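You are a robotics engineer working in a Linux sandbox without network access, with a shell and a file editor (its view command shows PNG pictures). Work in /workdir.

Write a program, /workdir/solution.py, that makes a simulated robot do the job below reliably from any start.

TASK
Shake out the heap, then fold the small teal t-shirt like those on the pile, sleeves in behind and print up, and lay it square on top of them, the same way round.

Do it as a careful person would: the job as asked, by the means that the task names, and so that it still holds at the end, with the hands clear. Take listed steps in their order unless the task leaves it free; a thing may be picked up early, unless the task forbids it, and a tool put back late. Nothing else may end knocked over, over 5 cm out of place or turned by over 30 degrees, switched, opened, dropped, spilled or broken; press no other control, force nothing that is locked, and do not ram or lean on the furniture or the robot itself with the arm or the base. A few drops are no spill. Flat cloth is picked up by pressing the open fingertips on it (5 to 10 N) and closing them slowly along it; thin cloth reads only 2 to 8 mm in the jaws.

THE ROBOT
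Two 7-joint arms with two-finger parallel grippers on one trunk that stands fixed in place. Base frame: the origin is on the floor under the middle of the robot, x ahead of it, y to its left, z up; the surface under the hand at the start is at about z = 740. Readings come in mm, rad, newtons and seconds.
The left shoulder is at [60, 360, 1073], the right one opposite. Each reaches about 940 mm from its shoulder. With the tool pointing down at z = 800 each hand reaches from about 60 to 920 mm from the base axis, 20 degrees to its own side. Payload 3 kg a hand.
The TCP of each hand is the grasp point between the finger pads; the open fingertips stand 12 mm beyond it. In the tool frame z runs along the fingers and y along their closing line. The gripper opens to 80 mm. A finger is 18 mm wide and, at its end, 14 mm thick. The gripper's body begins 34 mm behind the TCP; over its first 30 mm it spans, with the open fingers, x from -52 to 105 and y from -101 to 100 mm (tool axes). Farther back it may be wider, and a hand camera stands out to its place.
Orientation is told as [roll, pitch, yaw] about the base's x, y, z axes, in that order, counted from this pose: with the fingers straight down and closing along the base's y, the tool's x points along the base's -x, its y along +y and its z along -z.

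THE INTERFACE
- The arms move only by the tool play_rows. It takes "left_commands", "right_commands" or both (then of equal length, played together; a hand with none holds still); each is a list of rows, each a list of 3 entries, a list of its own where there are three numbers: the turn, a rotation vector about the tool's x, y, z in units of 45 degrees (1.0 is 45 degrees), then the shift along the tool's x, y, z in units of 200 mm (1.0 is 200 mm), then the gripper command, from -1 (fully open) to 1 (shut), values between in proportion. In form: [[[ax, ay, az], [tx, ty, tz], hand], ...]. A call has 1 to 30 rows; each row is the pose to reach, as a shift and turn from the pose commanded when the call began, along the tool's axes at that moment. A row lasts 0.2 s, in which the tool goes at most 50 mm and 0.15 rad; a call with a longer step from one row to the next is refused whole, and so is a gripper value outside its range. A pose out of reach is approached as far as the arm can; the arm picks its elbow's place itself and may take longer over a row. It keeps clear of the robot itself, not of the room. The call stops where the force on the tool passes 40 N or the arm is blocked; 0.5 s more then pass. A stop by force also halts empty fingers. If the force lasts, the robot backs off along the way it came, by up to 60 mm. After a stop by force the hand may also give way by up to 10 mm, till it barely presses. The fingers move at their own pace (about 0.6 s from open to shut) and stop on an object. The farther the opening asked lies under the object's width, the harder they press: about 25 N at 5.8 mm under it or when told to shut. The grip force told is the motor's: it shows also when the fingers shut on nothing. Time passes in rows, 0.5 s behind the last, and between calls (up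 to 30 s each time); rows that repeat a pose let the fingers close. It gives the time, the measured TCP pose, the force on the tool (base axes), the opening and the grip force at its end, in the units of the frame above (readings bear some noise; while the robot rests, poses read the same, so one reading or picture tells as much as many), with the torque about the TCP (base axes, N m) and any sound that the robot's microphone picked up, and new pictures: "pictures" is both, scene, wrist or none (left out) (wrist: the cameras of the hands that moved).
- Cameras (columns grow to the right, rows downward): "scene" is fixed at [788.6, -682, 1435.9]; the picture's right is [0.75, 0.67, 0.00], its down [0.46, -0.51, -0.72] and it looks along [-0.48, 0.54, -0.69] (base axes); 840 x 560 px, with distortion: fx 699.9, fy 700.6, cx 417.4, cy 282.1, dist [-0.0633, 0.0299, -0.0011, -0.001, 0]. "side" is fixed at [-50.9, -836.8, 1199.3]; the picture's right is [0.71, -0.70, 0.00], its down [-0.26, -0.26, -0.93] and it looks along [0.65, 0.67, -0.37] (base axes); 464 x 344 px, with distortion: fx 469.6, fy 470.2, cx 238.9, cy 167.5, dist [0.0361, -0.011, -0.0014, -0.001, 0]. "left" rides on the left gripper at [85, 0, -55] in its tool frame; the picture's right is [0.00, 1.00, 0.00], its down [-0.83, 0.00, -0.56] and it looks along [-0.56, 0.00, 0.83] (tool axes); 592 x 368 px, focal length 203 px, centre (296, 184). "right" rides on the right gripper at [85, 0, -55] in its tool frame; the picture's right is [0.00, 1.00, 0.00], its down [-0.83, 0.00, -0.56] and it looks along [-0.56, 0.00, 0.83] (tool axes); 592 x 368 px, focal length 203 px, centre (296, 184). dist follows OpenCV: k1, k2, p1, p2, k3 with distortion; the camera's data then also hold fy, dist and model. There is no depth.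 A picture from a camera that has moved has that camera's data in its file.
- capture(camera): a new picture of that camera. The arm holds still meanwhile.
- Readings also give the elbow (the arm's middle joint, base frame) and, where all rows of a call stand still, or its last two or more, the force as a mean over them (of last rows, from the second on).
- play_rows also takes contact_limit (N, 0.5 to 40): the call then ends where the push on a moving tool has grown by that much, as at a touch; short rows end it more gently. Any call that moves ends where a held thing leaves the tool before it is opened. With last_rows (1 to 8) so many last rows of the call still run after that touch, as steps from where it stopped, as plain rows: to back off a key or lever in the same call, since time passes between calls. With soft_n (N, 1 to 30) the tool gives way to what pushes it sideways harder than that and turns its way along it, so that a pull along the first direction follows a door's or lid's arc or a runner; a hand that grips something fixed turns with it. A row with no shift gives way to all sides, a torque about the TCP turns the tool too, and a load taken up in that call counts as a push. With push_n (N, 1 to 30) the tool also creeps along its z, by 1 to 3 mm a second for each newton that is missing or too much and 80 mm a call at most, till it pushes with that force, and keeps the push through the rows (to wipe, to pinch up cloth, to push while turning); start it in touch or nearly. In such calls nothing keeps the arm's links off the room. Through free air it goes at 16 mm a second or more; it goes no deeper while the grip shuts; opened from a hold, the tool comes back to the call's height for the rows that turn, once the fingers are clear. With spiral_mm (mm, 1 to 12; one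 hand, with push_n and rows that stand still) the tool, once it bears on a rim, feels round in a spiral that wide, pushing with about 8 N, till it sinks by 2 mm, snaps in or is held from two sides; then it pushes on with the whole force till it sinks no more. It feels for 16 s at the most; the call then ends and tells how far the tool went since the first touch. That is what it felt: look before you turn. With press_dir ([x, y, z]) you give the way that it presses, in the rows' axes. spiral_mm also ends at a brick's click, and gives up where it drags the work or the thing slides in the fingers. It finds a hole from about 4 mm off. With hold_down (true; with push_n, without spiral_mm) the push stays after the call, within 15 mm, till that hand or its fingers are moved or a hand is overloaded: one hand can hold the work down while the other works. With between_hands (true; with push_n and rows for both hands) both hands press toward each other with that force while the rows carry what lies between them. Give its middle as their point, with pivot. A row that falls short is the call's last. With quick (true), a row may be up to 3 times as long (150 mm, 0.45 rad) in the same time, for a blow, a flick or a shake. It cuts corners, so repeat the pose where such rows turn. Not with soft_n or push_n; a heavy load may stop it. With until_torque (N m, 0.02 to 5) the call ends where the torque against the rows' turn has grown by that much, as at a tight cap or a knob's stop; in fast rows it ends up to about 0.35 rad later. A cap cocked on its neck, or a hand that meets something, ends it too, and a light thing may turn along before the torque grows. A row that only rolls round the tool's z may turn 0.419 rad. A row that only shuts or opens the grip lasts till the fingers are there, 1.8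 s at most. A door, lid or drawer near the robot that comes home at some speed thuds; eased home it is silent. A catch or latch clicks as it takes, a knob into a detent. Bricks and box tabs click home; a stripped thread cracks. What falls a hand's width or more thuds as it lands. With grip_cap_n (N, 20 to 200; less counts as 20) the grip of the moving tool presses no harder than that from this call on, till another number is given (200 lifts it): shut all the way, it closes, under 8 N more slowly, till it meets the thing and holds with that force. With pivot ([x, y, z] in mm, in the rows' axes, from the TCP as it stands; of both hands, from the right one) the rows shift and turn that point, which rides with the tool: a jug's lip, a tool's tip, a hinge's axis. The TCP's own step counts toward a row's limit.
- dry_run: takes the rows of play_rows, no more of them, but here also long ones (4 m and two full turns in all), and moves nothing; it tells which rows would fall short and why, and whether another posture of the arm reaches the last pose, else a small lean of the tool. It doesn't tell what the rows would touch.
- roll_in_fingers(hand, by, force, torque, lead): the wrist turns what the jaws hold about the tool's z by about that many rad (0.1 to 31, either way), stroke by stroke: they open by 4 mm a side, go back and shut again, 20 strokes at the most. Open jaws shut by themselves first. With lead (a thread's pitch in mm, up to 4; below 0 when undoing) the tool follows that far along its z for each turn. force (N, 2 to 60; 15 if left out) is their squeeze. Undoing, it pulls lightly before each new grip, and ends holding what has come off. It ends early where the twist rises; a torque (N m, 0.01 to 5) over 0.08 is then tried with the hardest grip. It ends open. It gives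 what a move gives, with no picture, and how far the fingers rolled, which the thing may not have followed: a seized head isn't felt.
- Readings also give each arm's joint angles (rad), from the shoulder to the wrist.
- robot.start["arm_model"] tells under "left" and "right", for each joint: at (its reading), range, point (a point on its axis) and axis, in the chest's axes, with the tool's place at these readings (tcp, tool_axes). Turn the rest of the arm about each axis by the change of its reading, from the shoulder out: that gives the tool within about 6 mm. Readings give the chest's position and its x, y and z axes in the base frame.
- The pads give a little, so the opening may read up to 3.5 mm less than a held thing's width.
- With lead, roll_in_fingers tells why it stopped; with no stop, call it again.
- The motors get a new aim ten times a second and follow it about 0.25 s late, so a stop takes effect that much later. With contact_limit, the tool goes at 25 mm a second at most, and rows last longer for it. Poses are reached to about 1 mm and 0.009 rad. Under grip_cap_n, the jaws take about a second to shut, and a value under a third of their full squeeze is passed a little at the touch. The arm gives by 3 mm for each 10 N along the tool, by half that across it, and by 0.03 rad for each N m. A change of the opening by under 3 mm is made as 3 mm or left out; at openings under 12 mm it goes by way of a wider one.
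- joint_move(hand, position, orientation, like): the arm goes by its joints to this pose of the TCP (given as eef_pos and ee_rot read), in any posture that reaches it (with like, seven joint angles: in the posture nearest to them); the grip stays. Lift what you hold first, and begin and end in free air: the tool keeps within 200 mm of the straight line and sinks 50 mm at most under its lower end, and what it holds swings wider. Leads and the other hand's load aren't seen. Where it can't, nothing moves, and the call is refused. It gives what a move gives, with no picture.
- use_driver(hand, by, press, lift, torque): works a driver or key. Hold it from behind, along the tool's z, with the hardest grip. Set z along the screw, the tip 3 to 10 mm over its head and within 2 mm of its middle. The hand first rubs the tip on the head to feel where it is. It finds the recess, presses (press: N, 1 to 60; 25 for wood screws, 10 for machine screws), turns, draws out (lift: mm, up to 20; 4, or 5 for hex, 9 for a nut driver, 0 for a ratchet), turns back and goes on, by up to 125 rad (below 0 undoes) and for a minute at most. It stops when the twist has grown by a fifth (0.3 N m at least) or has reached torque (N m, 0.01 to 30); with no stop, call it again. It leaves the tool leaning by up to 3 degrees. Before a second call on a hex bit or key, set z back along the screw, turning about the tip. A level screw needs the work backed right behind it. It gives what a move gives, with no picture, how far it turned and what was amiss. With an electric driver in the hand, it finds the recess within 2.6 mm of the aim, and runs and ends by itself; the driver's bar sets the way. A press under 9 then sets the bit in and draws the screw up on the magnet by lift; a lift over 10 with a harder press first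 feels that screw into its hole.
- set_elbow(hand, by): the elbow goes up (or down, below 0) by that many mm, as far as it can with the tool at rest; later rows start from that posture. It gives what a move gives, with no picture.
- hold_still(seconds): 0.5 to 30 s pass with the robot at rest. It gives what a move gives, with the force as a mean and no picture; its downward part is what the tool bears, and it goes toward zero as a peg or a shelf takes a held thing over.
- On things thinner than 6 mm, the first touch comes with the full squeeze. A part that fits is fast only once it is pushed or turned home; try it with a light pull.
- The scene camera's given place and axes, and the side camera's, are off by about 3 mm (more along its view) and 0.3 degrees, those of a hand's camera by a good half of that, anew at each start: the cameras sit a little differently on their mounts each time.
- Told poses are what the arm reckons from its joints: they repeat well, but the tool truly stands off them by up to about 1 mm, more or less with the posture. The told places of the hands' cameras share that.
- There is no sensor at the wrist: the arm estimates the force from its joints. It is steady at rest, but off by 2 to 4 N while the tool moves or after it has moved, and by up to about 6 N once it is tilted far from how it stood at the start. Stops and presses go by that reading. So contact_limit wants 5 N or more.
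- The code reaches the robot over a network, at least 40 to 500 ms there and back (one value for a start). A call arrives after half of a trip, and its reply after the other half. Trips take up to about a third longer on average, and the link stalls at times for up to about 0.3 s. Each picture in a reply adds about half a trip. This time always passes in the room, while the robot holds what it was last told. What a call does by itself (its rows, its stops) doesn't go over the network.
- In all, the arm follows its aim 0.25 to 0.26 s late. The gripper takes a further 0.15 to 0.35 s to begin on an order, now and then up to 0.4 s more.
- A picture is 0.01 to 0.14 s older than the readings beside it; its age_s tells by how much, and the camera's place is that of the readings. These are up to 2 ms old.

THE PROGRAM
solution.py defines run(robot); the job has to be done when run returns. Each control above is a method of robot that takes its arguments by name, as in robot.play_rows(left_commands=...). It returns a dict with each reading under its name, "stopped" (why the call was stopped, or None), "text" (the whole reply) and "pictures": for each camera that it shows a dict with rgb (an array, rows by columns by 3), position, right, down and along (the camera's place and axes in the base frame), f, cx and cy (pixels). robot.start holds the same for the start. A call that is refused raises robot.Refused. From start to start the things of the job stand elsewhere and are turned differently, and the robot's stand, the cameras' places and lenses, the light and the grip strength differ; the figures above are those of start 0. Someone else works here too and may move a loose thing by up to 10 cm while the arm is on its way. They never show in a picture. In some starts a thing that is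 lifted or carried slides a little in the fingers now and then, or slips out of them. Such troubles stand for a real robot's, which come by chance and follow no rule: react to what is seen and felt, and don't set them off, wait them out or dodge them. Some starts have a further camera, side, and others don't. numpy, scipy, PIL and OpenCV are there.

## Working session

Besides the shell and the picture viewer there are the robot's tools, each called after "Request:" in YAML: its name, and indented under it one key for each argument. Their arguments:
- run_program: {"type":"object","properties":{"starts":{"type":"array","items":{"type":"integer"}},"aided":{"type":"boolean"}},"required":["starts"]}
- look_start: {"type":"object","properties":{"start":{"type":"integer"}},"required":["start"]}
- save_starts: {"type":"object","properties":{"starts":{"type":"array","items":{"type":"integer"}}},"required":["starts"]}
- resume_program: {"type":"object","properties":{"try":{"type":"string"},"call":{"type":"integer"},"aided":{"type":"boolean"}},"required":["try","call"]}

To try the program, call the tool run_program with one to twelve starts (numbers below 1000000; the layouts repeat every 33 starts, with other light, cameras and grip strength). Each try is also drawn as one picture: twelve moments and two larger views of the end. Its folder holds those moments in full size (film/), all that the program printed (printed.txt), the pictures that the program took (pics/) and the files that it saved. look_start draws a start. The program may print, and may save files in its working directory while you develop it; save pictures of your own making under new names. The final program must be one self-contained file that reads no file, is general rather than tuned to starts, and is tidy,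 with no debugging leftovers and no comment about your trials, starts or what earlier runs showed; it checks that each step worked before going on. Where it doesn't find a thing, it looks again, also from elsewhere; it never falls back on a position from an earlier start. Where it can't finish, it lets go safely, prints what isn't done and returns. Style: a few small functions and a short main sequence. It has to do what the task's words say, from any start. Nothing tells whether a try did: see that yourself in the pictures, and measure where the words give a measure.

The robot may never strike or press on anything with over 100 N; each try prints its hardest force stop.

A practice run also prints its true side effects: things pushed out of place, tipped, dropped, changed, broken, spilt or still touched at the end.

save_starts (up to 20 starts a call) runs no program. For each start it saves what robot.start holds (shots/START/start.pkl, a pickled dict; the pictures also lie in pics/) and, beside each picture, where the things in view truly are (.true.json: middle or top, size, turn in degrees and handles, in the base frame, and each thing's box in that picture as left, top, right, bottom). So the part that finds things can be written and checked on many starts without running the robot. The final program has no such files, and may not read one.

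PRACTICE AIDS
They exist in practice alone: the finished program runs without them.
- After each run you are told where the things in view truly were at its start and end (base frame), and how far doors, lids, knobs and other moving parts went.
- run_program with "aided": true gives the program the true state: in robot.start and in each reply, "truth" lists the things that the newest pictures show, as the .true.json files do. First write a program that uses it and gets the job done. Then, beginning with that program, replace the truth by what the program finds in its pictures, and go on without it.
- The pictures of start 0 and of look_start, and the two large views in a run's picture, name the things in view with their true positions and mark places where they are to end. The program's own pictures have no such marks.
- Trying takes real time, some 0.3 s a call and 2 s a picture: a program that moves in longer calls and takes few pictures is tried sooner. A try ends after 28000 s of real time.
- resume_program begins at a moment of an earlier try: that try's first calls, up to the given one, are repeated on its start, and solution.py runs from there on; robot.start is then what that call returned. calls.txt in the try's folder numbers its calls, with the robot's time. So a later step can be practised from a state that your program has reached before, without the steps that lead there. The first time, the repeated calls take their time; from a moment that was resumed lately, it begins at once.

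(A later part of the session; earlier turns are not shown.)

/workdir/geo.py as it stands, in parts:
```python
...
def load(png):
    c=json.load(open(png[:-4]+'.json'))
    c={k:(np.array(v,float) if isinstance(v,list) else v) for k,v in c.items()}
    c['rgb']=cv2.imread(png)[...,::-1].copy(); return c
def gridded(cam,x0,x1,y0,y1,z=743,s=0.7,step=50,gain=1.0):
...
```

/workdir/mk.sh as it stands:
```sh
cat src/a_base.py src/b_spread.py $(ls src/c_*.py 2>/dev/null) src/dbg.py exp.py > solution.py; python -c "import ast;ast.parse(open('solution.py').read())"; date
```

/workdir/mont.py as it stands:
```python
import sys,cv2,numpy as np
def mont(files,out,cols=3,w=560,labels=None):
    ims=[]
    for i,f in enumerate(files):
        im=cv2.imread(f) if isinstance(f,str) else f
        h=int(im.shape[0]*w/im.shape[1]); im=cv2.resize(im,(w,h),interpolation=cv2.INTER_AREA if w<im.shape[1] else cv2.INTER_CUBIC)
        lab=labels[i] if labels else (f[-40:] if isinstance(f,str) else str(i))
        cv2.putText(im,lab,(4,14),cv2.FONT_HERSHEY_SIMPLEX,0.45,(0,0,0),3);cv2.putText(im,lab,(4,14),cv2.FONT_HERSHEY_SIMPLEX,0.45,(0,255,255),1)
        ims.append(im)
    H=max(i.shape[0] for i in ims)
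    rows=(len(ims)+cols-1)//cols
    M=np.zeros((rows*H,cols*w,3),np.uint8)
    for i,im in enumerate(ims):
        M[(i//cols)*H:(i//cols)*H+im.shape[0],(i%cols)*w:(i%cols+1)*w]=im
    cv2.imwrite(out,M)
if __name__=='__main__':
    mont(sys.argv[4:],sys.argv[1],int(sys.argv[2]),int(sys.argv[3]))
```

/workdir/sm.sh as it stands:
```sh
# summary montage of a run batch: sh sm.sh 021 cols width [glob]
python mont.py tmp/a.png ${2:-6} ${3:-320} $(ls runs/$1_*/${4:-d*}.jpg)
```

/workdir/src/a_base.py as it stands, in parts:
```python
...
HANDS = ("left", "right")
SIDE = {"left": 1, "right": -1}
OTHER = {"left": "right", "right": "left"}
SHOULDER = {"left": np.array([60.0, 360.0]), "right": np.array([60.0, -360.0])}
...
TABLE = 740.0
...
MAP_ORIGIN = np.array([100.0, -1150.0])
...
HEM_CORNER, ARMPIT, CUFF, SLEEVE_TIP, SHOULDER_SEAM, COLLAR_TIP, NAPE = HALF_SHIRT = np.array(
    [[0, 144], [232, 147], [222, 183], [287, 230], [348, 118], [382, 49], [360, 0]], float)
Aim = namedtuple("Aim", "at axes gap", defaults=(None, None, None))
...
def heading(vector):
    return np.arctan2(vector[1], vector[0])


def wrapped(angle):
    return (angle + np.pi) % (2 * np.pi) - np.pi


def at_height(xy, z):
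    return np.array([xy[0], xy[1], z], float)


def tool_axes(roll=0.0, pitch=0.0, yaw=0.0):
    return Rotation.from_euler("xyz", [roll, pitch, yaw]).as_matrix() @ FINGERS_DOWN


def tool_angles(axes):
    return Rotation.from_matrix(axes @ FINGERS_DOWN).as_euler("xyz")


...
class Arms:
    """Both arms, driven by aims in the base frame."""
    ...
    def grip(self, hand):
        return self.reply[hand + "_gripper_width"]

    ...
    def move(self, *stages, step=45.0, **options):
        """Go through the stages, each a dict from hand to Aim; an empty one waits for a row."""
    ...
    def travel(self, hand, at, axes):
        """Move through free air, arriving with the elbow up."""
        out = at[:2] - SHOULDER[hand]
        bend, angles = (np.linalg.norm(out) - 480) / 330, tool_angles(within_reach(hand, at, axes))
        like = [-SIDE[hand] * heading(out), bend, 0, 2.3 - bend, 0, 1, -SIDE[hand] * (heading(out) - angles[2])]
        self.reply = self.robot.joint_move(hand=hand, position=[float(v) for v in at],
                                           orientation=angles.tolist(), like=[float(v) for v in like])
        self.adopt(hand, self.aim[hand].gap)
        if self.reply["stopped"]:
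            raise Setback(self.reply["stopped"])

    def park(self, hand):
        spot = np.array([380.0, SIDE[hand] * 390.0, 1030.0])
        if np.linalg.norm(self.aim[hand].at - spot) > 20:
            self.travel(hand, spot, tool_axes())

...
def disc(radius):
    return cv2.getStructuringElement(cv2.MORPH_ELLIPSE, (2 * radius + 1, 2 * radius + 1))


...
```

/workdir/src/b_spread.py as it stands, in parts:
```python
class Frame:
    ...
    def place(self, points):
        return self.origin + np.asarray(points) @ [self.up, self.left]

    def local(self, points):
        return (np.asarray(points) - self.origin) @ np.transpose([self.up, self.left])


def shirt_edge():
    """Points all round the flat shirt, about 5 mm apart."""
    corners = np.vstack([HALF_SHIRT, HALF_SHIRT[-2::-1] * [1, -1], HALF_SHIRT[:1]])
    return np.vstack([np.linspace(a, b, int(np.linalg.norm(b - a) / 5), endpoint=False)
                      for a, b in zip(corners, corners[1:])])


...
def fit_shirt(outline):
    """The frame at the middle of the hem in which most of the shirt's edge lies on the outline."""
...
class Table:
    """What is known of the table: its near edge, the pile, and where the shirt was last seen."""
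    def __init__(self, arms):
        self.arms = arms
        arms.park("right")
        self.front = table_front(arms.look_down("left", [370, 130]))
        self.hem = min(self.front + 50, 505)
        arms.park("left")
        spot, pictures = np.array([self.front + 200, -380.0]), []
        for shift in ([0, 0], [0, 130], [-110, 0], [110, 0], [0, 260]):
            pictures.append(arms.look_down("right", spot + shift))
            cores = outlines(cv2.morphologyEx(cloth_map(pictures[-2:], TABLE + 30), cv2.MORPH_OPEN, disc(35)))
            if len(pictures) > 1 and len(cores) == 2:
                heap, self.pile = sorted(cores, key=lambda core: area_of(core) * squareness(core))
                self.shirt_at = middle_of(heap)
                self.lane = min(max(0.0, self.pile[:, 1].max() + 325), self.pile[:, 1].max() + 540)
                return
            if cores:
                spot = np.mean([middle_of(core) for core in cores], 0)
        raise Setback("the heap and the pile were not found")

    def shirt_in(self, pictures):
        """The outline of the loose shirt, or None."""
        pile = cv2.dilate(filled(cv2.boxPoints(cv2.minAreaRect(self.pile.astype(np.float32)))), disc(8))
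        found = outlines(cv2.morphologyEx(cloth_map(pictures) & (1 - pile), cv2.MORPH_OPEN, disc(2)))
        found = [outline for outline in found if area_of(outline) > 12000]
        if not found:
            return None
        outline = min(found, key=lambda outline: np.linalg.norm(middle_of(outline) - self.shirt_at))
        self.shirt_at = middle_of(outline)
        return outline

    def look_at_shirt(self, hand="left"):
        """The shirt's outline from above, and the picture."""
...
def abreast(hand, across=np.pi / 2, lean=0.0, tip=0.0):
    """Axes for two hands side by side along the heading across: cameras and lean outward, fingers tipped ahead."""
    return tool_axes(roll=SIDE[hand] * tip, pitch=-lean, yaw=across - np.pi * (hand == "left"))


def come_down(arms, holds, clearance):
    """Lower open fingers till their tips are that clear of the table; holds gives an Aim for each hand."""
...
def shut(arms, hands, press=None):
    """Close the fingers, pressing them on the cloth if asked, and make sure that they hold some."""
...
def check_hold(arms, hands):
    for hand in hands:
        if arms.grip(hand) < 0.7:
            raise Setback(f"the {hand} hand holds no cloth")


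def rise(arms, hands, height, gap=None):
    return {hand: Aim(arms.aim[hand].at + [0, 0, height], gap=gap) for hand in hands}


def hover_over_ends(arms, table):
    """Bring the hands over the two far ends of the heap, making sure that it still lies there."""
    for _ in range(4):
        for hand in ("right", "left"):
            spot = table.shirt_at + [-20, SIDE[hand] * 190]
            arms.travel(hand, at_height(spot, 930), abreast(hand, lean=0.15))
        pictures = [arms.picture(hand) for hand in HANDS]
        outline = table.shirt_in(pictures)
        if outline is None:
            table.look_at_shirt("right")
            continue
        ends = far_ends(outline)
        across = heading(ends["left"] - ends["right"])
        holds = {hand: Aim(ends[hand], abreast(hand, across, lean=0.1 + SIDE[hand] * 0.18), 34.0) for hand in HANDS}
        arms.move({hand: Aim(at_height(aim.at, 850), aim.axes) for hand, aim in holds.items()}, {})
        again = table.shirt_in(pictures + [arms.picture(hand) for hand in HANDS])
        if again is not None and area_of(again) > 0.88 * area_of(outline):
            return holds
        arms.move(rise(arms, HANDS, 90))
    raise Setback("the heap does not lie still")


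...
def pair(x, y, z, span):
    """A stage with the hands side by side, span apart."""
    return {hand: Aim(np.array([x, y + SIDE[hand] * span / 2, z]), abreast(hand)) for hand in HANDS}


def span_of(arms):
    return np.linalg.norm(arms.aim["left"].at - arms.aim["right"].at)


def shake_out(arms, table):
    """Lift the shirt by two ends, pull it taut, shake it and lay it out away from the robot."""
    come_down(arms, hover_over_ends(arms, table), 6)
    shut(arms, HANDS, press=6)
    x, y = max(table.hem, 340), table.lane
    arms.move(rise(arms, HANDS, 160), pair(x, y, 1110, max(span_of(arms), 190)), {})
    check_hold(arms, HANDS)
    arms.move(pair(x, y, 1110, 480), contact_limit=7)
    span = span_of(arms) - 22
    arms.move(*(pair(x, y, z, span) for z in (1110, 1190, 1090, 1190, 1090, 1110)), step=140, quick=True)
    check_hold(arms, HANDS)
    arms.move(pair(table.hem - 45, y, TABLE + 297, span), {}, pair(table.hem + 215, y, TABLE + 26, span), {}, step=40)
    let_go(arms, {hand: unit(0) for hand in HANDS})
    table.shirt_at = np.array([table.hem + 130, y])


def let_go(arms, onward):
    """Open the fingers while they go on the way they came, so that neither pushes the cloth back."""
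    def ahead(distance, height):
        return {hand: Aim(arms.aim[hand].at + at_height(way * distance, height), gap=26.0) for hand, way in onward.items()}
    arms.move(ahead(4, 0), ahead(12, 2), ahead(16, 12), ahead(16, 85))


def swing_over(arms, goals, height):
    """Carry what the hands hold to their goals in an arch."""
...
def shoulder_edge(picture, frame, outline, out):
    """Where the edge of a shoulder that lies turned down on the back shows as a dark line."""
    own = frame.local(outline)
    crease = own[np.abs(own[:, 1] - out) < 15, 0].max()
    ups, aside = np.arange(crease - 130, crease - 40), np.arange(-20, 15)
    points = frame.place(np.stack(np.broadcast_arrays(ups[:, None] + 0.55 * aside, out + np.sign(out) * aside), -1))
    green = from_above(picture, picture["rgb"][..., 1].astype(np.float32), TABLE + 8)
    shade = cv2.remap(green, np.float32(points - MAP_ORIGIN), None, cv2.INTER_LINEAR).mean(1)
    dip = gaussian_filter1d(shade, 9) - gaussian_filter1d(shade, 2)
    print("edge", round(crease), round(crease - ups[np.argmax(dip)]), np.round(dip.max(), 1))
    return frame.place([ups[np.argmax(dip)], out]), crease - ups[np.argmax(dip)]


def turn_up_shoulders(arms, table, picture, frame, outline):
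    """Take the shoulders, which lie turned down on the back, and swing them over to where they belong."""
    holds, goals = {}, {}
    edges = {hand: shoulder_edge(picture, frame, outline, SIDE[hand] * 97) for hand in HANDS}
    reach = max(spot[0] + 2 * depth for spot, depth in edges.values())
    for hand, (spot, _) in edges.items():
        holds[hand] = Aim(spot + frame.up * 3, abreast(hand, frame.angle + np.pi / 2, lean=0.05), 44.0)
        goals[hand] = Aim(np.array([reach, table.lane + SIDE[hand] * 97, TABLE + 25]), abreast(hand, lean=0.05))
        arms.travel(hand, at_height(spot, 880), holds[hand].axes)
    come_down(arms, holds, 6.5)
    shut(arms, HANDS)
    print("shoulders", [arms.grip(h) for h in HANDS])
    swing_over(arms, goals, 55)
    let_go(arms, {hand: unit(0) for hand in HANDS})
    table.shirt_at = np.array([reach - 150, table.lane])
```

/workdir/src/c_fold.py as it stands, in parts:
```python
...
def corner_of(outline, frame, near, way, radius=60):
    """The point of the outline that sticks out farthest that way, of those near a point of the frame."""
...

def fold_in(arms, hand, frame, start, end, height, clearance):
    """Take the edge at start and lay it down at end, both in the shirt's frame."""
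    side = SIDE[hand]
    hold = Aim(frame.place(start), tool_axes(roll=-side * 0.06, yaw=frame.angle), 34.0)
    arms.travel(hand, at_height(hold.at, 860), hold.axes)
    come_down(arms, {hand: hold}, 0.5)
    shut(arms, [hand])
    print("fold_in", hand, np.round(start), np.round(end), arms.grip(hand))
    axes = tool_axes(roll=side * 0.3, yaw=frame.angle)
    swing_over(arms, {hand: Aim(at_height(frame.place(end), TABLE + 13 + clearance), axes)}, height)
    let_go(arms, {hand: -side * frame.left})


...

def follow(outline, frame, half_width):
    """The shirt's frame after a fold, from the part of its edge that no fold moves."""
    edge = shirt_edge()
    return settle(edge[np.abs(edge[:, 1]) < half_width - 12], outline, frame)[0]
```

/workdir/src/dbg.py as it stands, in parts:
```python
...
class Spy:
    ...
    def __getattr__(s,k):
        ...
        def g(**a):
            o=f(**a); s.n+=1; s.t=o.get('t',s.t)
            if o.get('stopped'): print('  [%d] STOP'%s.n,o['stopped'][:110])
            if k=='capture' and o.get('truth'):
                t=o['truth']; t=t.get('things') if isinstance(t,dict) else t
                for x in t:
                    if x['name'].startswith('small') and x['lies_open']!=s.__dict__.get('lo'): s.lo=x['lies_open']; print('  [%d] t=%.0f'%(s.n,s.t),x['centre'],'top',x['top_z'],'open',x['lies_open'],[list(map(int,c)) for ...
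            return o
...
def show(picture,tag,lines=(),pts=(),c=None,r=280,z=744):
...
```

View /workdir/tmp/a.png

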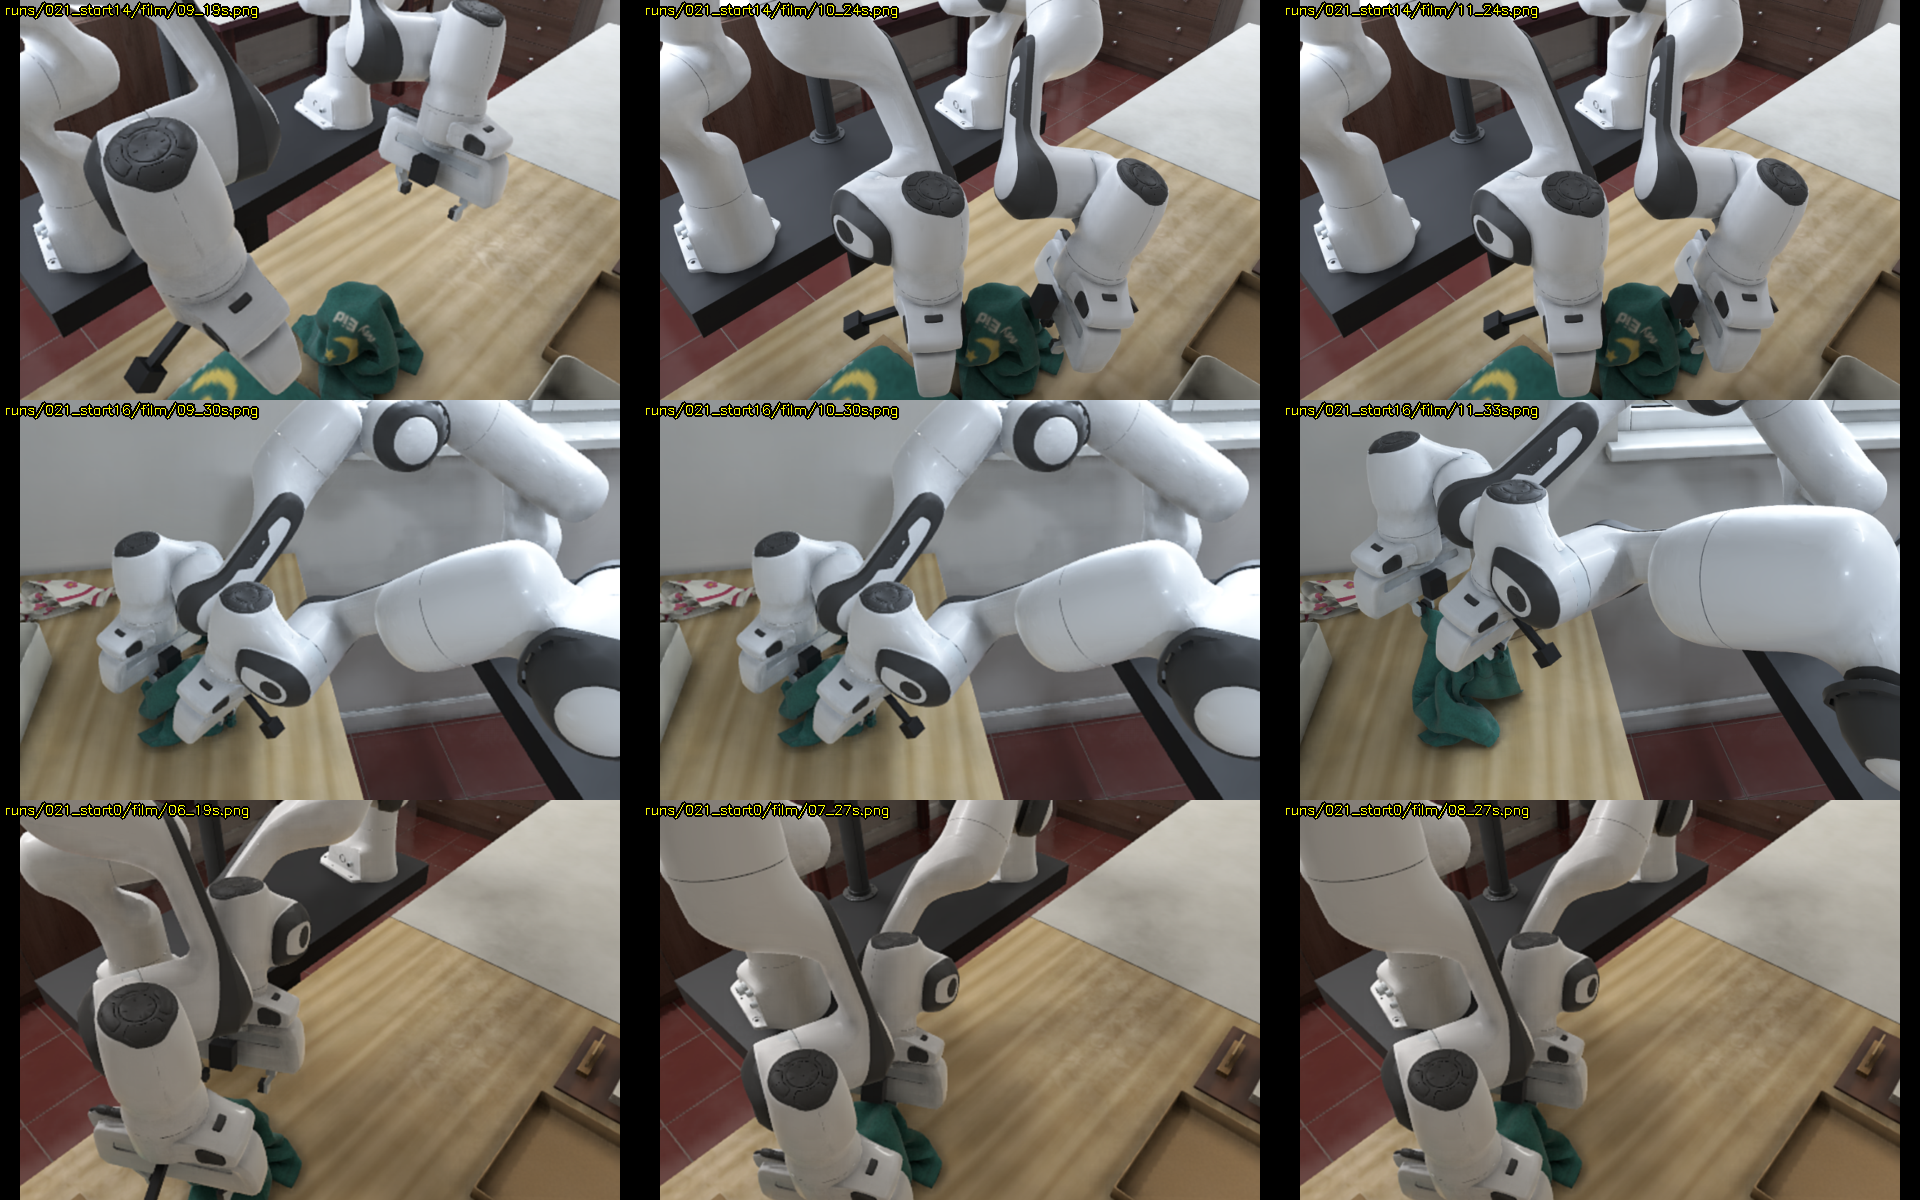

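```bash
cd /workdir; python - <<'E'
s=open('src/b_spread.py').read()
s=s.replace("astype(np.float32)))), disc(8))","astype(np.float32)))), disc(25))")
s=s.replace("self.hem = min(self.front + 50, 505)","self.hem = self.front + np.interp(self.front, [350, 480], [35, 20])")
s=s.replace("arms.move(pair(table.hem - 45, y, TABLE + 297, span), {}, pair(table.hem + 215, y, TABLE + 26, span), {}, step=40)","arms.move(pair(table.hem - 15, y, TABLE + 297, span), {}, pair(table.hem + 245, y, TABLE + 26, span), {}, step=40)")
s=s.replace('''    shut(arms, HANDS, press=6)
''','''    shut(arms, HANDS, press=6)
    print("ends", [arms.grip(h) for h in HANDS])
''')
s=s.replace('''    span = span_of(arms) - 22
''','''    check_hold(arms, HANDS)
    span = span_of(arms) - 22
    print("span", round(span), [arms.grip(h) for h in HANDS])
''')
s=s.replace('''        if again is not None and area''','''        show(pictures[0], "heap", [outline], ends.values(), r=150)
        if again is not None and area''')
s=s.replace('''    shade = cv2.remap(green, np.float32(points - MAP_ORIGIN), None, cv2.INTER_LINEAR).mean(1)
    dip = gaussian_filter1d(shade, 9) - gaussian_filter1d(shade, 2)
    print("edge", round(crease), round(crease - ups[np.argmax(dip)]), np.round(dip.max(), 1))
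''','''    shade = np.log(1 + cv2.remap(green, np.float32(points - MAP_ORIGIN), None, cv2.INTER_LINEAR).mean(1))
    likely = np.exp(-((ups - (2 * crease - 353)) / 22) ** 2)
    dip = (gaussian_filter1d(shade, 9) - gaussian_filter1d(shade, 2) + 0.02) * likely
    print("edge", round(crease), round(crease - ups[np.argmax(dip)]), np.round(dip.max(), 3))
''')
s=s.replace('''        goals[hand] = Aim(np.array([reach, table.lane + SIDE[hand] * 97, TABLE + 25]), abreast(hand, lean=0.05))
''','''        goals[hand] = Aim(np.array([reach - short, table.lane + SIDE[hand] * 97, TABLE + 25 + min(short, 25)]), abreast(hand))
''')
s=s.replace('''    for hand, (spot, _) in edges.items():
''','''    short = max(0.0, reach - SHOULDER["left"][0] - np.sqrt(850 ** 2 - (263 + abs(table.lane)) ** 2))
    for hand, (spot, _) in edges.items():
''')
open('src/b_spread.py','w').write(s)
s=open('src/a_base.py').read()
s=s.replace('''        like = [-SIDE[hand] * heading(out), bend, 0, 2.3 - bend, 0, 1, -SIDE[hand] * (heading(out) - angles[2])]
''','''        twist = wrapped(SIDE[hand] * (angles[2] - heading(out)) + np.pi / 4) - np.pi / 4
        like = [-SIDE[hand] * heading(out), bend, 0, 2.3 - bend, 0, 1, twist]
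''')
open('src/a_base.py','w').write(s)
s=open('src/dbg.py').read()
s=s.replace("            if k=='capture' and","""            for kk,v in o.items():
                if 'reach' in kk or 'short' in kk: print('  [%d]'%s.n,kk,str(v)[:200])
            if k=='capture' and""")
s=s.replace("if o.get('stopped'):","if o.get('stopped') and 'as was asked' not in o['stopped']:")
s+='''
import os
START=int(os.getcwd().split('start')[-1]) if 'start' in os.getcwd() else 0
def guarded(f):
    def run(robot):
        robot=Spy(robot)
        try: f(robot)
        except Exception as e:
            tb=traceback.extract_tb(e.__traceback__); print('FAIL',repr(e)[:200],[t.name for t in tb][2:],'call',robot.n)
    return run
'''
open('src/dbg.py','w').write(s)
s=open('src/c_fold.py').read()
a=s.index("def fold_in"); b=s.index("def follow")
s=s[:a]+'''def fold_in(arms, hand, frame, start, end, height, clearance, under=0.5, gap=34.0):
    """Take the edge at start and lay it down at end, both in the shirt's frame."""
    side, goal = SIDE[hand], at_height(frame.place(end), TABLE + 13 + clearance)
    # At long reach the hand leans, and its camera has to be on the side that rises.
    flip = Rotation.from_rotvec([0, 0, np.pi * (np.linalg.norm(goal[:2] - SHOULDER[hand]) > 810)]).as_matrix()
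    hold = Aim(frame.place(start), tool_axes(roll=-side * 0.06, yaw=frame.angle) @ flip, gap)
    arms.park(OTHER[hand])
    arms.travel(hand, at_height(hold.at, 860), hold.axes)
    come_down(arms, {hand: hold}, under)
    shut(arms, [hand])
    print("fold_in", hand, np.round(start), np.round(end), arms.grip(hand))
    swing_over(arms, {hand: Aim(goal, tool_axes(roll=side * 0.3, yaw=frame.angle) @ flip)}, height)
    let_go(arms, {hand: -side * frame.left})


def look_again(table, hand, frame, half_width, tag):
    outline, picture = table.look_at_shirt(hand)
    frame = follow(outline, frame, half_width)
    show(picture, tag, [outline, frame.place(shirt_edge())])
    own = frame.local(outline)
    print("   edge", [int((SIDE[hand] * own[np.abs(own[:, 0] - u) < 8, 1]).max()) for u in (15, 80, 160, 240, 320)])
    return frame, outline


def fold_sleeve(arms, table, hand, frame, outline, half_width):
    side = np.array([1, SIDE[hand]])
    tip = corner_of(outline, frame, SLEEVE_TIP * side, [0.25, 0.97] * side, 80)
    end = [SLEEVE_TIP[0] - 3, 2 * half_width - SLEEVE_TIP[1] + 42]
    fold_in(arms, hand, frame, tip - [3, 14] * side, end * side, 85, 19)
    return look_again(table, hand, frame, half_width, "sleeve")


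def fold_hem_corner(arms, table, hand, frame, outline, half_width):
    side = np.array([1, SIDE[hand]])
    corner = corner_of(outline, frame, HEM_CORNER * side, [-0.4, 0.9] * side, 80) * side
    end = [16, 2 * half_width - HEM_CORNER[1] + 22]
    if corner[1] > HEM_CORNER[1] - 22:
        fold_in(arms, hand, frame, (corner + [14, -8]) * side, end * side, 32, 11)
    elif corner[1] > half_width + 4:
        fold_in(arms, hand, frame, [18, 2 * corner[1] - HEM_CORNER[1] + 10] * side, end * side, 10, 11, 6.5, 30.0)
    return look_again(table, hand, frame, half_width, "hem")


'''+s[b:]
open('src/c_fold.py','w').write(s)
E
cat > exp.py <<'E'

@guarded
def run(robot):
    arms=Arms(robot)
    table=Table(arms); print('front',table.front,'lane',table.lane)
    shake_out(arms,table)
    o,p=table.look_at_shirt(); f,d=fit_shirt(o); show(p,'lay1',[o,f.place(shirt_edge())]); print('fit',f.origin.round(),round(f.angle,2),round(np.mean(d<7),2),'call',robot.n)
    turn_up_shoulders(arms,table,p,f,o)
    o,p=table.look_at_shirt(); f,d=fit_shirt(o); show(p,'lay2',[o,f.place(shirt_edge())]); print('fit',f.origin.round(),round(f.angle,2),round(np.mean(d<7),2),'call',robot.n)
    steps=(fold_sleeve,fold_hem_corner) if START%4<2 else (fold_hem_corner,fold_sleeve)
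    for h in HANDS:
        for step in steps: f,o=step(arms,table,h,f,o,90)
    print('call',robot.n)
E
sh mk.sh
```

```text
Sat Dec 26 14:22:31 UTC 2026
```

Request:
run_program:
  starts: [2,0,14,18,16,21]
  aided: true

```text
start 2: the program ran to its end; ended at 41 s after 21 calls; force stops 0; side effects: eid tee is still touched; picture: runs/022_start2/film.png
truly, at the start (base frame, mm): small teal t-shirt middle [627.0, -49.0, 774.0], its own corners (two of the hem, then the upper outer ends) [[723.0, -16.0, 743.0], [631.0, -14.0, 741.0], [557.0, 23.0, 744.0], [661.0, -145.0, 741.0]], the middle of its top edge [532.0, -90.0, 751.0], 23% lying open; folded teal t-shirt middle [575.0, -331.0, 774.0], turned -109.0 degrees; folded teal t-shirt middle [579.0, -328.0, 754.0], turned -111.0 degrees; shirt board middle [581.0, -329.0, 742.0], turned -110.0 degrees
truly, at the end (base frame, mm): small teal t-shirt middle [364.0, -184.0, 885.0], its own corners (two of the hem, then the upper outer ends) [[406.0, -278.0, 866.0], [383.0, -152.0, 742.0], [302.0, -259.0, 718.0], [360.0, -148.0, 1092.0]], the middle of its top edge [345.0, -218.0, 910.0], 15% lying open; folded teal t-shirt middle [575.0, -331.0, 774.0], turned -109.0 degrees
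  [4] t=4 [627.0, -49.0, 774.0] top 856.0 open 0.23 [[723, -16, 743], [631, -14, 741], [557, 23, 744], [661, -145, 741]]
front 326.0 lane 92.0
ends [5.5, 4.4]
  [21] STOP stopped in row 4 (left hand): the held thing left the tool; the commanded pose is now the measured one
FAIL Setback('the left hand holds no cloth') ['shake_out', 'check_hold'] call 21

start 0: the program ran to its end; ended at 37 s after 19 calls; force stops 0; side effects: eid tee is still touched; picture: runs/022_start0/film.png
truly, at the start (base frame, mm): small teal t-shirt middle [437.0, -487.0, 774.0], its own corners (two of the hem, then the upper outer ends) [[535.0, -458.0, 743.0], [443.0, -452.0, 741.0], [370.0, -413.0, 744.0], [468.0, -584.0, 741.0]], the middle of its top edge [341.0, -525.0, 751.0], 23% lying open; folded teal t-shirt middle [430.0, -768.0, 774.0], turned -86.0 degrees; folded teal t-shirt middle [436.0, -762.0, 754.0], turned -89.0 degrees; shirt board middle [435.0, -764.0, 742.0], turned -88.0 degrees; wooden greeting tag middle [774.0, 65.0, 769.0], turned -90.0 degrees
truly, at the end (base frame, mm): small teal t-shirt middle [341.0, -360.0, 882.0], its own corners (two of the hem, then the upper outer ends) [[246.0, -456.0, 860.0], [368.0, -344.0, 748.0], [331.0, -245.0, 743.0], [339.0, -374.0, 1091.0]], the middle of its top edge [307.0, -390.0, 894.0], 18% lying open
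  [3] t=3 [437.0, -487.0, 774.0] top 856.0 open 0.23 [[535, -458, 743], [443, -452, 741], [370, -413, 744], [468, -584, 741]]
front 230.0 lane -131.0
ends [5.2, 3.4]
  [19] STOP stopped in row 4 (left hand): the held thing left the tool; the commanded pose is now the measured one
FAIL Setback('the left hand holds no cloth') ['shake_out', 'check_hold'] call 19

start 14: the program ran to its end; ended at 40 s after 21 calls; force stops 0; side effects: eid pile was pushed out of place; eid pile was pushed out of place; eid tee is still touched; picture: runs/022_start14/film.png
truly, at the start (base frame, mm): small teal t-shirt middle [566.0, -187.0, 774.0], its own corners (two of the hem, then the upper outer ends) [[664.0, -159.0, 743.0], [572.0, -152.0, 741.0], [500.0, -112.0, 744.0], [598.0, -283.0, 746.0]], the middle of its top edge [470.0, -224.0, 751.0], 23% lying open; folded teal t-shirt middle [543.0, -388.0, 775.0], turned -86.0 degrees; folded teal t-shirt middle [548.0, -381.0, 754.0], turned -88.0 degrees; shirt board middle [548.0, -384.0, 742.0], turned -87.0 degrees; gift tray middle [922.0, 115.0, 755.0], turned -90.0 degrees
truly, at the end (base frame, mm): small teal t-shirt middle [351.0, 219.0, 884.0], its own corners (two of the hem, then the upper outer ends) [[393.0, 223.0, 747.0], [312.0, 376.0, 870.0], [337.0, 273.0, 1096.0], [369.0, 43.0, 748.0]], the middle of its top edge [322.0, 233.0, 880.0], 19% lying open; folded teal t-shirt middle [352.0, -70.0, 750.0], turned -64.0 degrees
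  [4] t=4 [566.0, -187.0, 774.0] top 856.0 open 0.23 [[664, -159, 743], [572, -152, 741], [500, -112, 744], [598, -283, 746]]
front 275.0 lane 28.0
ends [5.2, 5.2]
  [21] STOP stopped in row 4 (right hand): the held thing left the tool; the commanded pose is now the measured one
FAIL Setback('the right hand holds no cloth') ['shake_out', 'check_hold'] call 21

start 18: the program ran to its end; ended at 158 s after 65 calls; force stops 0; side effects: eid tee is still touched; picture: runs/022_start18/film.png
truly, at the start (base frame, mm): small teal t-shirt middle [693.0, -97.0, 774.0], its own corners (two of the hem, then the upper outer ends) [[789.0, -63.0, 743.0], [696.0, -62.0, 741.0], [622.0, -27.0, 744.0], [729.0, -192.0, 741.0]], the middle of its top edge [599.0, -140.0, 751.0], 23% lying open
truly, at the end (base frame, mm): small teal t-shirt middle [739.0, 51.0, 751.0], its own corners (two of the hem, then the upper outer ends) [[590.0, -98.0, 742.0], [548.0, 87.0, 752.0], [826.0, 25.0, 764.0], [825.0, 75.0, 787.0]], the middle of its top edge [876.0, 50.0, 745.0], 52% lying open; gift tray middle [1172.0, 215.0, 755.0], turned -90.0 degrees; cream basket middle [1182.0, -95.0, 785.0], turned -90.0 degrees; folded teal t-shirt middle [823.0, -374.0, 754.0], turned -107.0 degrees
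  [3] t=3 [693.0, -97.0, 774.0] top 856.0 open 0.23 [[789, -63, 743], [696, -62, 741], [622, -27, 744], [729, -192, 741]]
front 519.0 lane 44.0
ends [4.8, 3.2]
span 433 [3.2, 3.2]
  [26] t=62 [722.0, 66.0, 746.0] top 764.0 open 0.69 [[574, -99, 742], [539, 183, 744], [780, 290, 746], [811, -125, 747]]
fit [549.  46.] 0.1 0.53 call 26
edge 266 99 0.06
edge 270 84 0.088
shoulders [2.0, 2.0]
  [36] t=88 [747.0, 53.0, 744.0] top 769.0 open 0.92 [[563, -98, 742], [550, 185, 747], [826, 275, 750], [836, -150, 752]]
fit [546.  46.] 0.04 0.79 call 36
fold_in left [ 24. 135.] [16. 58.] 2.4
  [44] t=103 [740.0, 51.0, 745.0] top 769.0 open 0.83 [[555, -92, 742], [551, 105, 757], [799, 271, 749], [830, -151, 752]]
   edge [97, 97, 117, 223, 154]
fold_in left [254. 213.] [284.  -8.] 2.4
  [52] t=125 [743.0, 34.0, 746.0] top 769.0 open 0.71 [[555, -92, 742], [553, 99, 752], [833, 33, 769], [833, -148, 752]]
   edge [99, 102, 93, 95, 99]
fold_in right [  20. -127.] [ 16. -58.] 3.2
  [61] t=143 [736.0, 33.0, 747.0] top 773.0 open 0.65 [[550, -20, 753], [548, 87, 752], [827, 30, 768], [805, -149, 752]]
   edge [94, 115, 143, 233, 138]
fold_in right [ 243. -220.] [284.   8.] 2.4
  [65] right hand out of reach, approached as far as the arm can row 10 (row 10: the arm is stretched; short by 20.0 mm and 0.017 rad)
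FAIL Setback('a hand did not get where it should') ['fold_sleeve', 'fold_in', 'swing_over', 'move'] call 65

start 16: the program ran to its end; ended at 85 s after 36 calls; force stops 0; side effects: none; picture: runs/022_start16/film.png
truly, at the start (base frame, mm): small teal t-shirt middle [737.0, -220.0, 774.0], its own corners (two of the hem, then the upper outer ends) [[824.0, -166.0, 743.0], [733.0, -185.0, 741.0], [653.0, -166.0, 744.0], [793.0, -305.0, 741.0]], the middle of its top edge [655.0, -282.0, 751.0], 23% lying open; folded teal t-shirt middle [700.0, -492.0, 774.0], turned -66.0 degrees; folded teal t-shirt middle [701.0, -482.0, 754.0], turned -68.0 degrees
truly, at the end (base frame, mm): small teal t-shirt middle [823.0, 35.0, 754.0], its own corners (two of the hem, then the upper outer ends) [[651.0, 71.0, 755.0], [867.0, 152.0, 766.0], [852.0, 193.0, 763.0], [848.0, -171.0, 749.0]], the middle of its top edge [837.0, 25.0, 773.0], 48% lying open; folded teal t-shirt middle [700.0, -492.0, 774.0], turned -66.0 degrees; folded teal t-shirt middle [701.0, -482.0, 754.0], turned -68.0 degrees; shirt board middle [703.0, -487.0, 742.0], turned -67.0 degrees
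  [3] t=3 [737.0, -220.0, 774.0] top 856.0 open 0.23 [[824, -166, 743], [733, -185, 741], [653, -166, 744], [793, -305, 741]]
front 472.0 lane 0.0
ends [5.8, 4.5]
span 391 [3.5, 4.3]
  [26] t=57 [708.0, 48.0, 755.0] top 811.0 open 0.4 [[630, 71, 742], [665, 174, 753], [738, 223, 747], [758, -163, 741]]
fit [626. -16.] 0.54 0.27 call 26
edge 224 130 0.019
edge 116 117 0.0
shoulders [5.8, 2.2]
  [36] t=84 [823.0, 35.0, 754.0] top 790.0 open 0.48 [[651, 71, 755], [867, 152, 766], [852, 193, 763], [848, -171, 749]]
fit [719. -34.] 0.62 0.24 call 36
FAIL Setback('a corner of the shirt is not where it should be') ['fold_sleeve', 'corner_of'] call 36

start 21: the program ran to its end; ended at 74 s after 30 calls; force stops 0; side effects: eid tee is still touched; picture: runs/022_start21/film.png
truly, at the start (base frame, mm): small teal t-shirt middle [508.0, -84.0, 774.0], its own corners (two of the hem, then the upper outer ends) [[595.0, -30.0, 743.0], [504.0, -49.0, 741.0], [424.0, -30.0, 744.0], [564.0, -169.0, 741.0]], the middle of its top edge [426.0, -146.0, 751.0], 23% lying open; folded teal t-shirt middle [576.0, -337.0, 774.0], turned -94.0 degrees; folded teal t-shirt middle [581.0, -332.0, 754.0], turned -96.0 degrees; shirt board middle [581.0, -333.0, 742.0], turned -95.0 degrees
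truly, at the end (base frame, mm): small teal t-shirt middle [537.0, 92.0, 747.0], its own corners (two of the hem, then the upper outer ends) [[391.0, -64.0, 742.0], [370.0, 215.0, 747.0], [600.0, 315.0, 745.0], [613.0, -104.0, 745.0]], the middle of its top edge [516.0, 95.0, 746.0], 65% lying open; folded teal t-shirt middle [581.0, -332.0, 754.0], turned -96.0 degrees; shirt board middle [581.0, -333.0, 742.0], turned -95.0 degrees; folded teal t-shirt middle [576.0, -337.0, 774.0], turned -94.0 degrees; cream basket middle [982.0, -95.0, 785.0], turned -90.0 degrees; gift tray middle [972.0, 215.0, 755.0], turned -90.0 degrees
  [3] t=4 [508.0, -84.0, 774.0] top 856.0 open 0.23 [[595, -30, 743], [504, -49, 741], [424, -30, 744], [564, -169, 741]]
front 326.0 lane 75.0
ends [3.5, 3.4]
span 428 [3.4, 3.4]
  [26] t=62 [543.0, 92.0, 747.0] top 769.0 open 0.67 [[391, -64, 742], [371, 215, 747], [604, 315, 746], [621, -105, 745]]
fit [374.  77.] 0.05 0.5 call 26
edge 252 99 0.089
edge 261 82 0.071
FAIL Setback('the left hand holds no cloth') ['turn_up_shoulders', 'shut', 'check_hold'] call 30
```

```bash
cd /workdir; sh sm.sh 022 7 274
```

```text
(no output)
```

View /workdir/tmp/a.png

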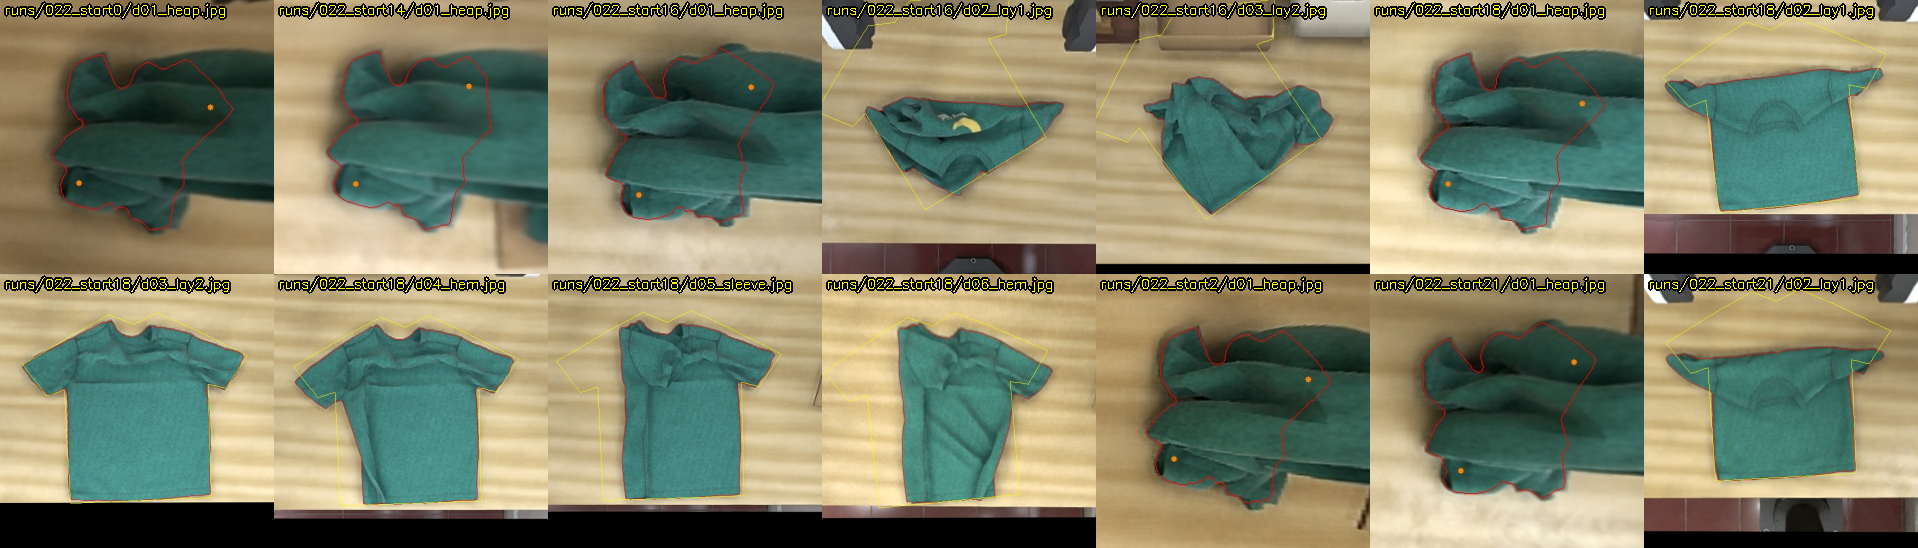

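```bash
cd /workdir; ls runs/022_start2/pics | grep png | tr '\n' ' '; python - <<'E'
import cv2,glob,geo
from mont import mont
ims=[]
for s,box in ((2,(480,720,-110,110)),(21,(350,590,-150,70))):
    fs=[f for f in sorted(glob.glob(f'runs/022_start{s}/pics/*left.png'))]
    fs=[f for f in fs if abs(geo.load(f)['position'][2]-900)<45][:1]
    for f in fs:
        im=cv2.imread(f); ims.append(cv2.convertScaleAbs(im[20:260,150:450],alpha=1.5)); ims.append(geo.gridded(geo.load(f),*box,748,0.35,20,1.6))
ims+=sorted(glob.glob('runs/022_start14/film/*'))[6:10]
mont(ims,'tmp/a.png',4,480)
E
```

```text
000_left.png 000_right.png 000_scene.png 000_side.png 004_left.png 009_right.png 012_right.png 016_left.png 017_right.png 019_left.png 020_right.png 
```

View /workdir/tmp/a.png

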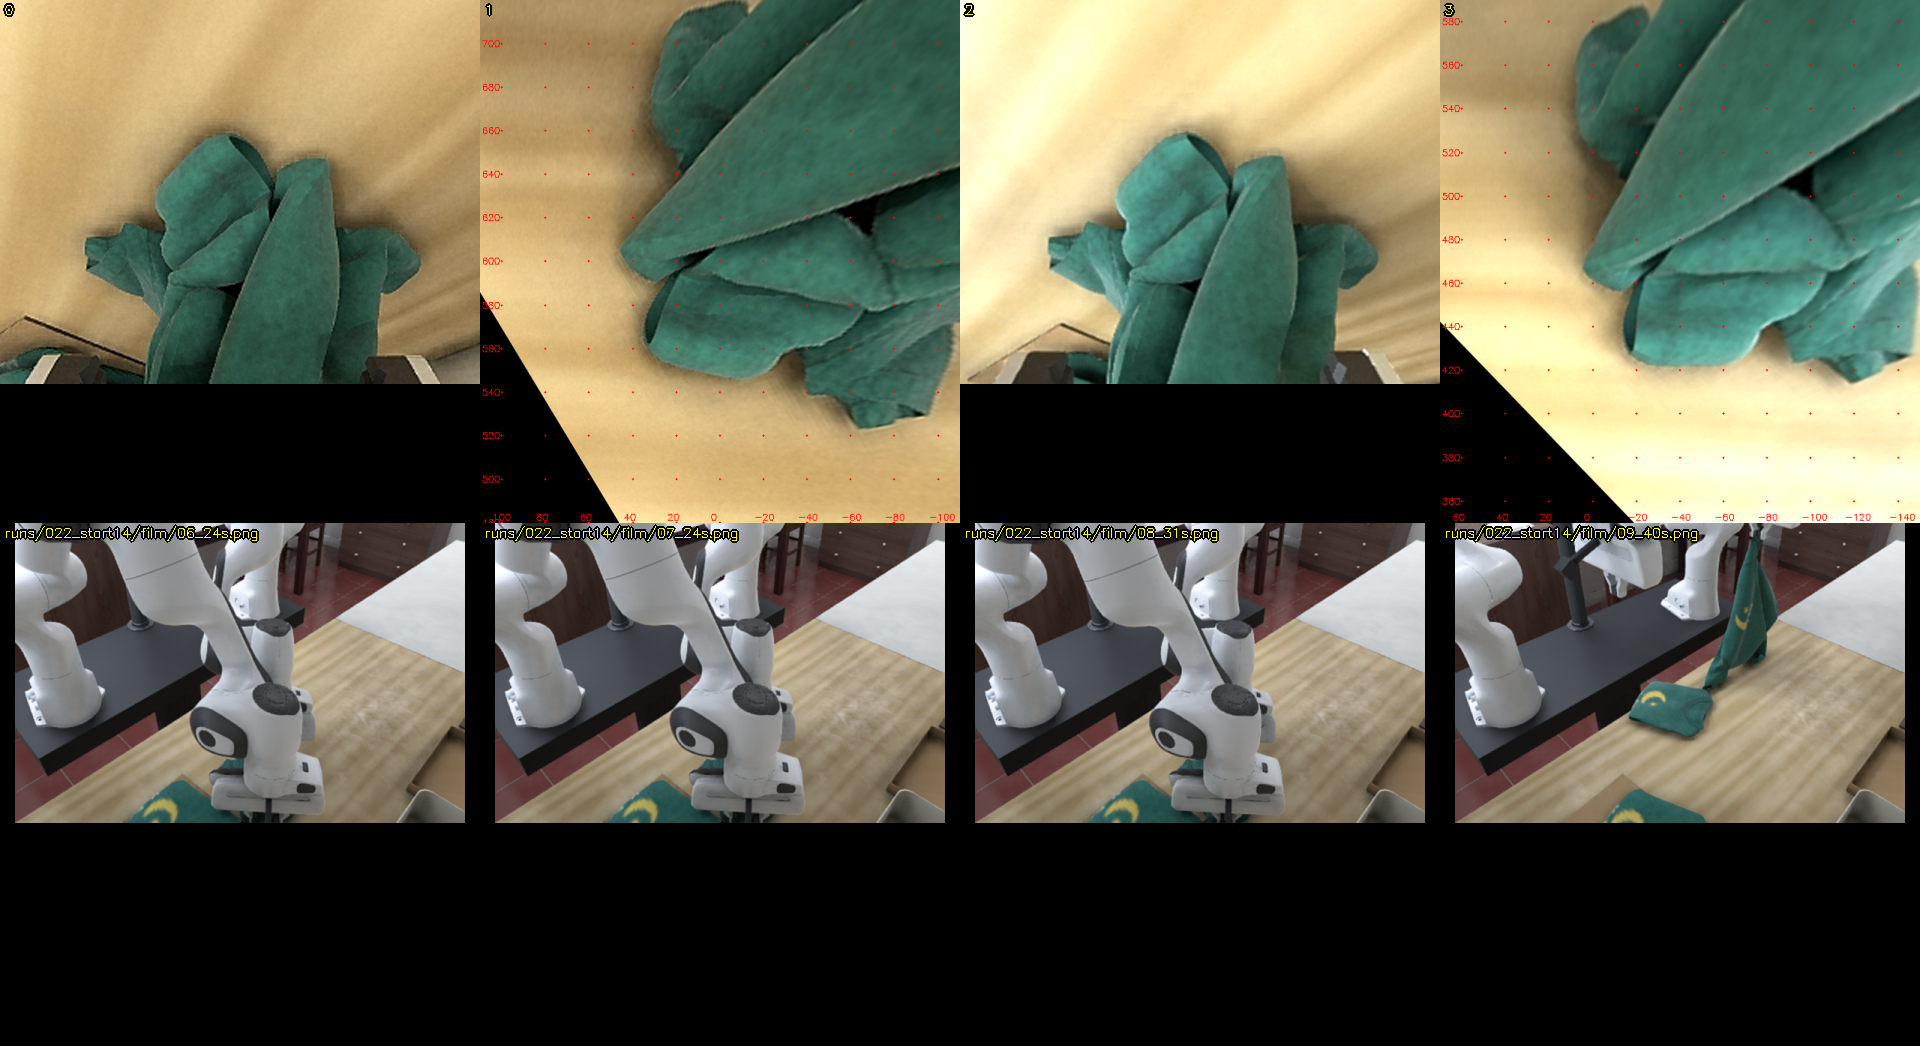

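```bash
cd /workdir; cat runs/022_start14/calls.txt | tail -5; cat > exp.py <<'E'

@guarded
def run(robot):
    arms=Arms(robot); print(arms.aim['right'].at, tool_angles(arms.aim['right'].axes), arms.reply['right_contact_force'])
    robot.capture(camera='right'); robot.capture(camera='side')
    for h in (30,50,80):
        arms.move(rise(arms,HANDS,h),{}); print(arms.grip('right'),arms.reply['right_contact_force'])
        robot.capture(camera='right'); robot.capture(camera='scene')
E
sh mk.sh; python - <<'E'
import cv2,glob,geo
f=sorted(glob.glob('runs/022_start21/pics/*left.png'))[-1]
cv2.imwrite('tmp/b.png',geo.gridded(geo.load(f),460,680,-130,340,748,0.4,20,1.6))
E
```

```text
17 22.2 s capture
18 24.5 s play_rows
19 30.9 s play_rows
20 34.5 s play_rows
21 40.1 s play_rows
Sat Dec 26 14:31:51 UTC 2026
```

Request:
resume_program:
  try: "022_start14"
  call: 19

```text
start 14: the program ran to its end; ended at 37 s after 11 calls; force stops 0; side effects: eid pile tipped; eid pile tipped; eid pile was pushed out of place; eid pile was pushed out of place; eid tee is still touched; picture: runs/023_start14/film.png
truly, at the start (base frame, mm): small teal t-shirt middle [566.0, -187.0, 774.0], its own corners (two of the hem, then the upper outer ends) [[664.0, -159.0, 743.0], [572.0, -152.0, 741.0], [500.0, -112.0, 744.0], [598.0, -283.0, 746.0]], the middle of its top edge [470.0, -224.0, 751.0], 23% lying open; folded teal t-shirt middle [543.0, -388.0, 775.0], turned -86.0 degrees; folded teal t-shirt middle [548.0, -381.0, 754.0], turned -88.0 degrees; shirt board middle [548.0, -384.0, 742.0], turned -87.0 degrees; gift tray middle [922.0, 115.0, 755.0], turned -90.0 degrees
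truly, at the end (base frame, mm): small teal t-shirt middle [575.0, -183.0, 829.0], its own corners (two of the hem, then the upper outer ends) [[681.0, -150.0, 743.0], [557.0, -166.0, 742.0], [503.0, -113.0, 903.0], [613.0, -246.0, 843.0]], the middle of its top edge [542.0, -220.0, 742.0], 18% lying open; folded teal t-shirt middle [607.0, -340.0, 792.0], turned -54.0 degrees; folded teal t-shirt middle [600.0, -388.0, 805.0], turned -74.0 degrees; shirt board middle [548.0, -384.0, 742.0], turned -87.0 degrees; cream basket middle [932.0, -195.0, 785.0], turned -90.0 degrees; flowered tea towel middle [854.0, -541.0, 760.0], its own corners [[974.0, -544.0, 741.0], [892.0, -488.0, 741.0], [738.0, -588.0, 741.0], [823.0, -487.0, 769.0]], 17% lying open
[ 622.2 -249.2  756.4] [-0.003  0.08   2.29 ] [0.7, -0.4, 6.1]
5.2 [0.1, -0.3, -0.3]
4.8 [0.3, -0.8, -2.1]
4.8 [0.5, -0.6, -1.4]
```

```bash
cd /workdir; python mont.py tmp/a.png 3 600 runs/023_start14/pics/*.png tmp/b.png
```

```text
(no output)
```

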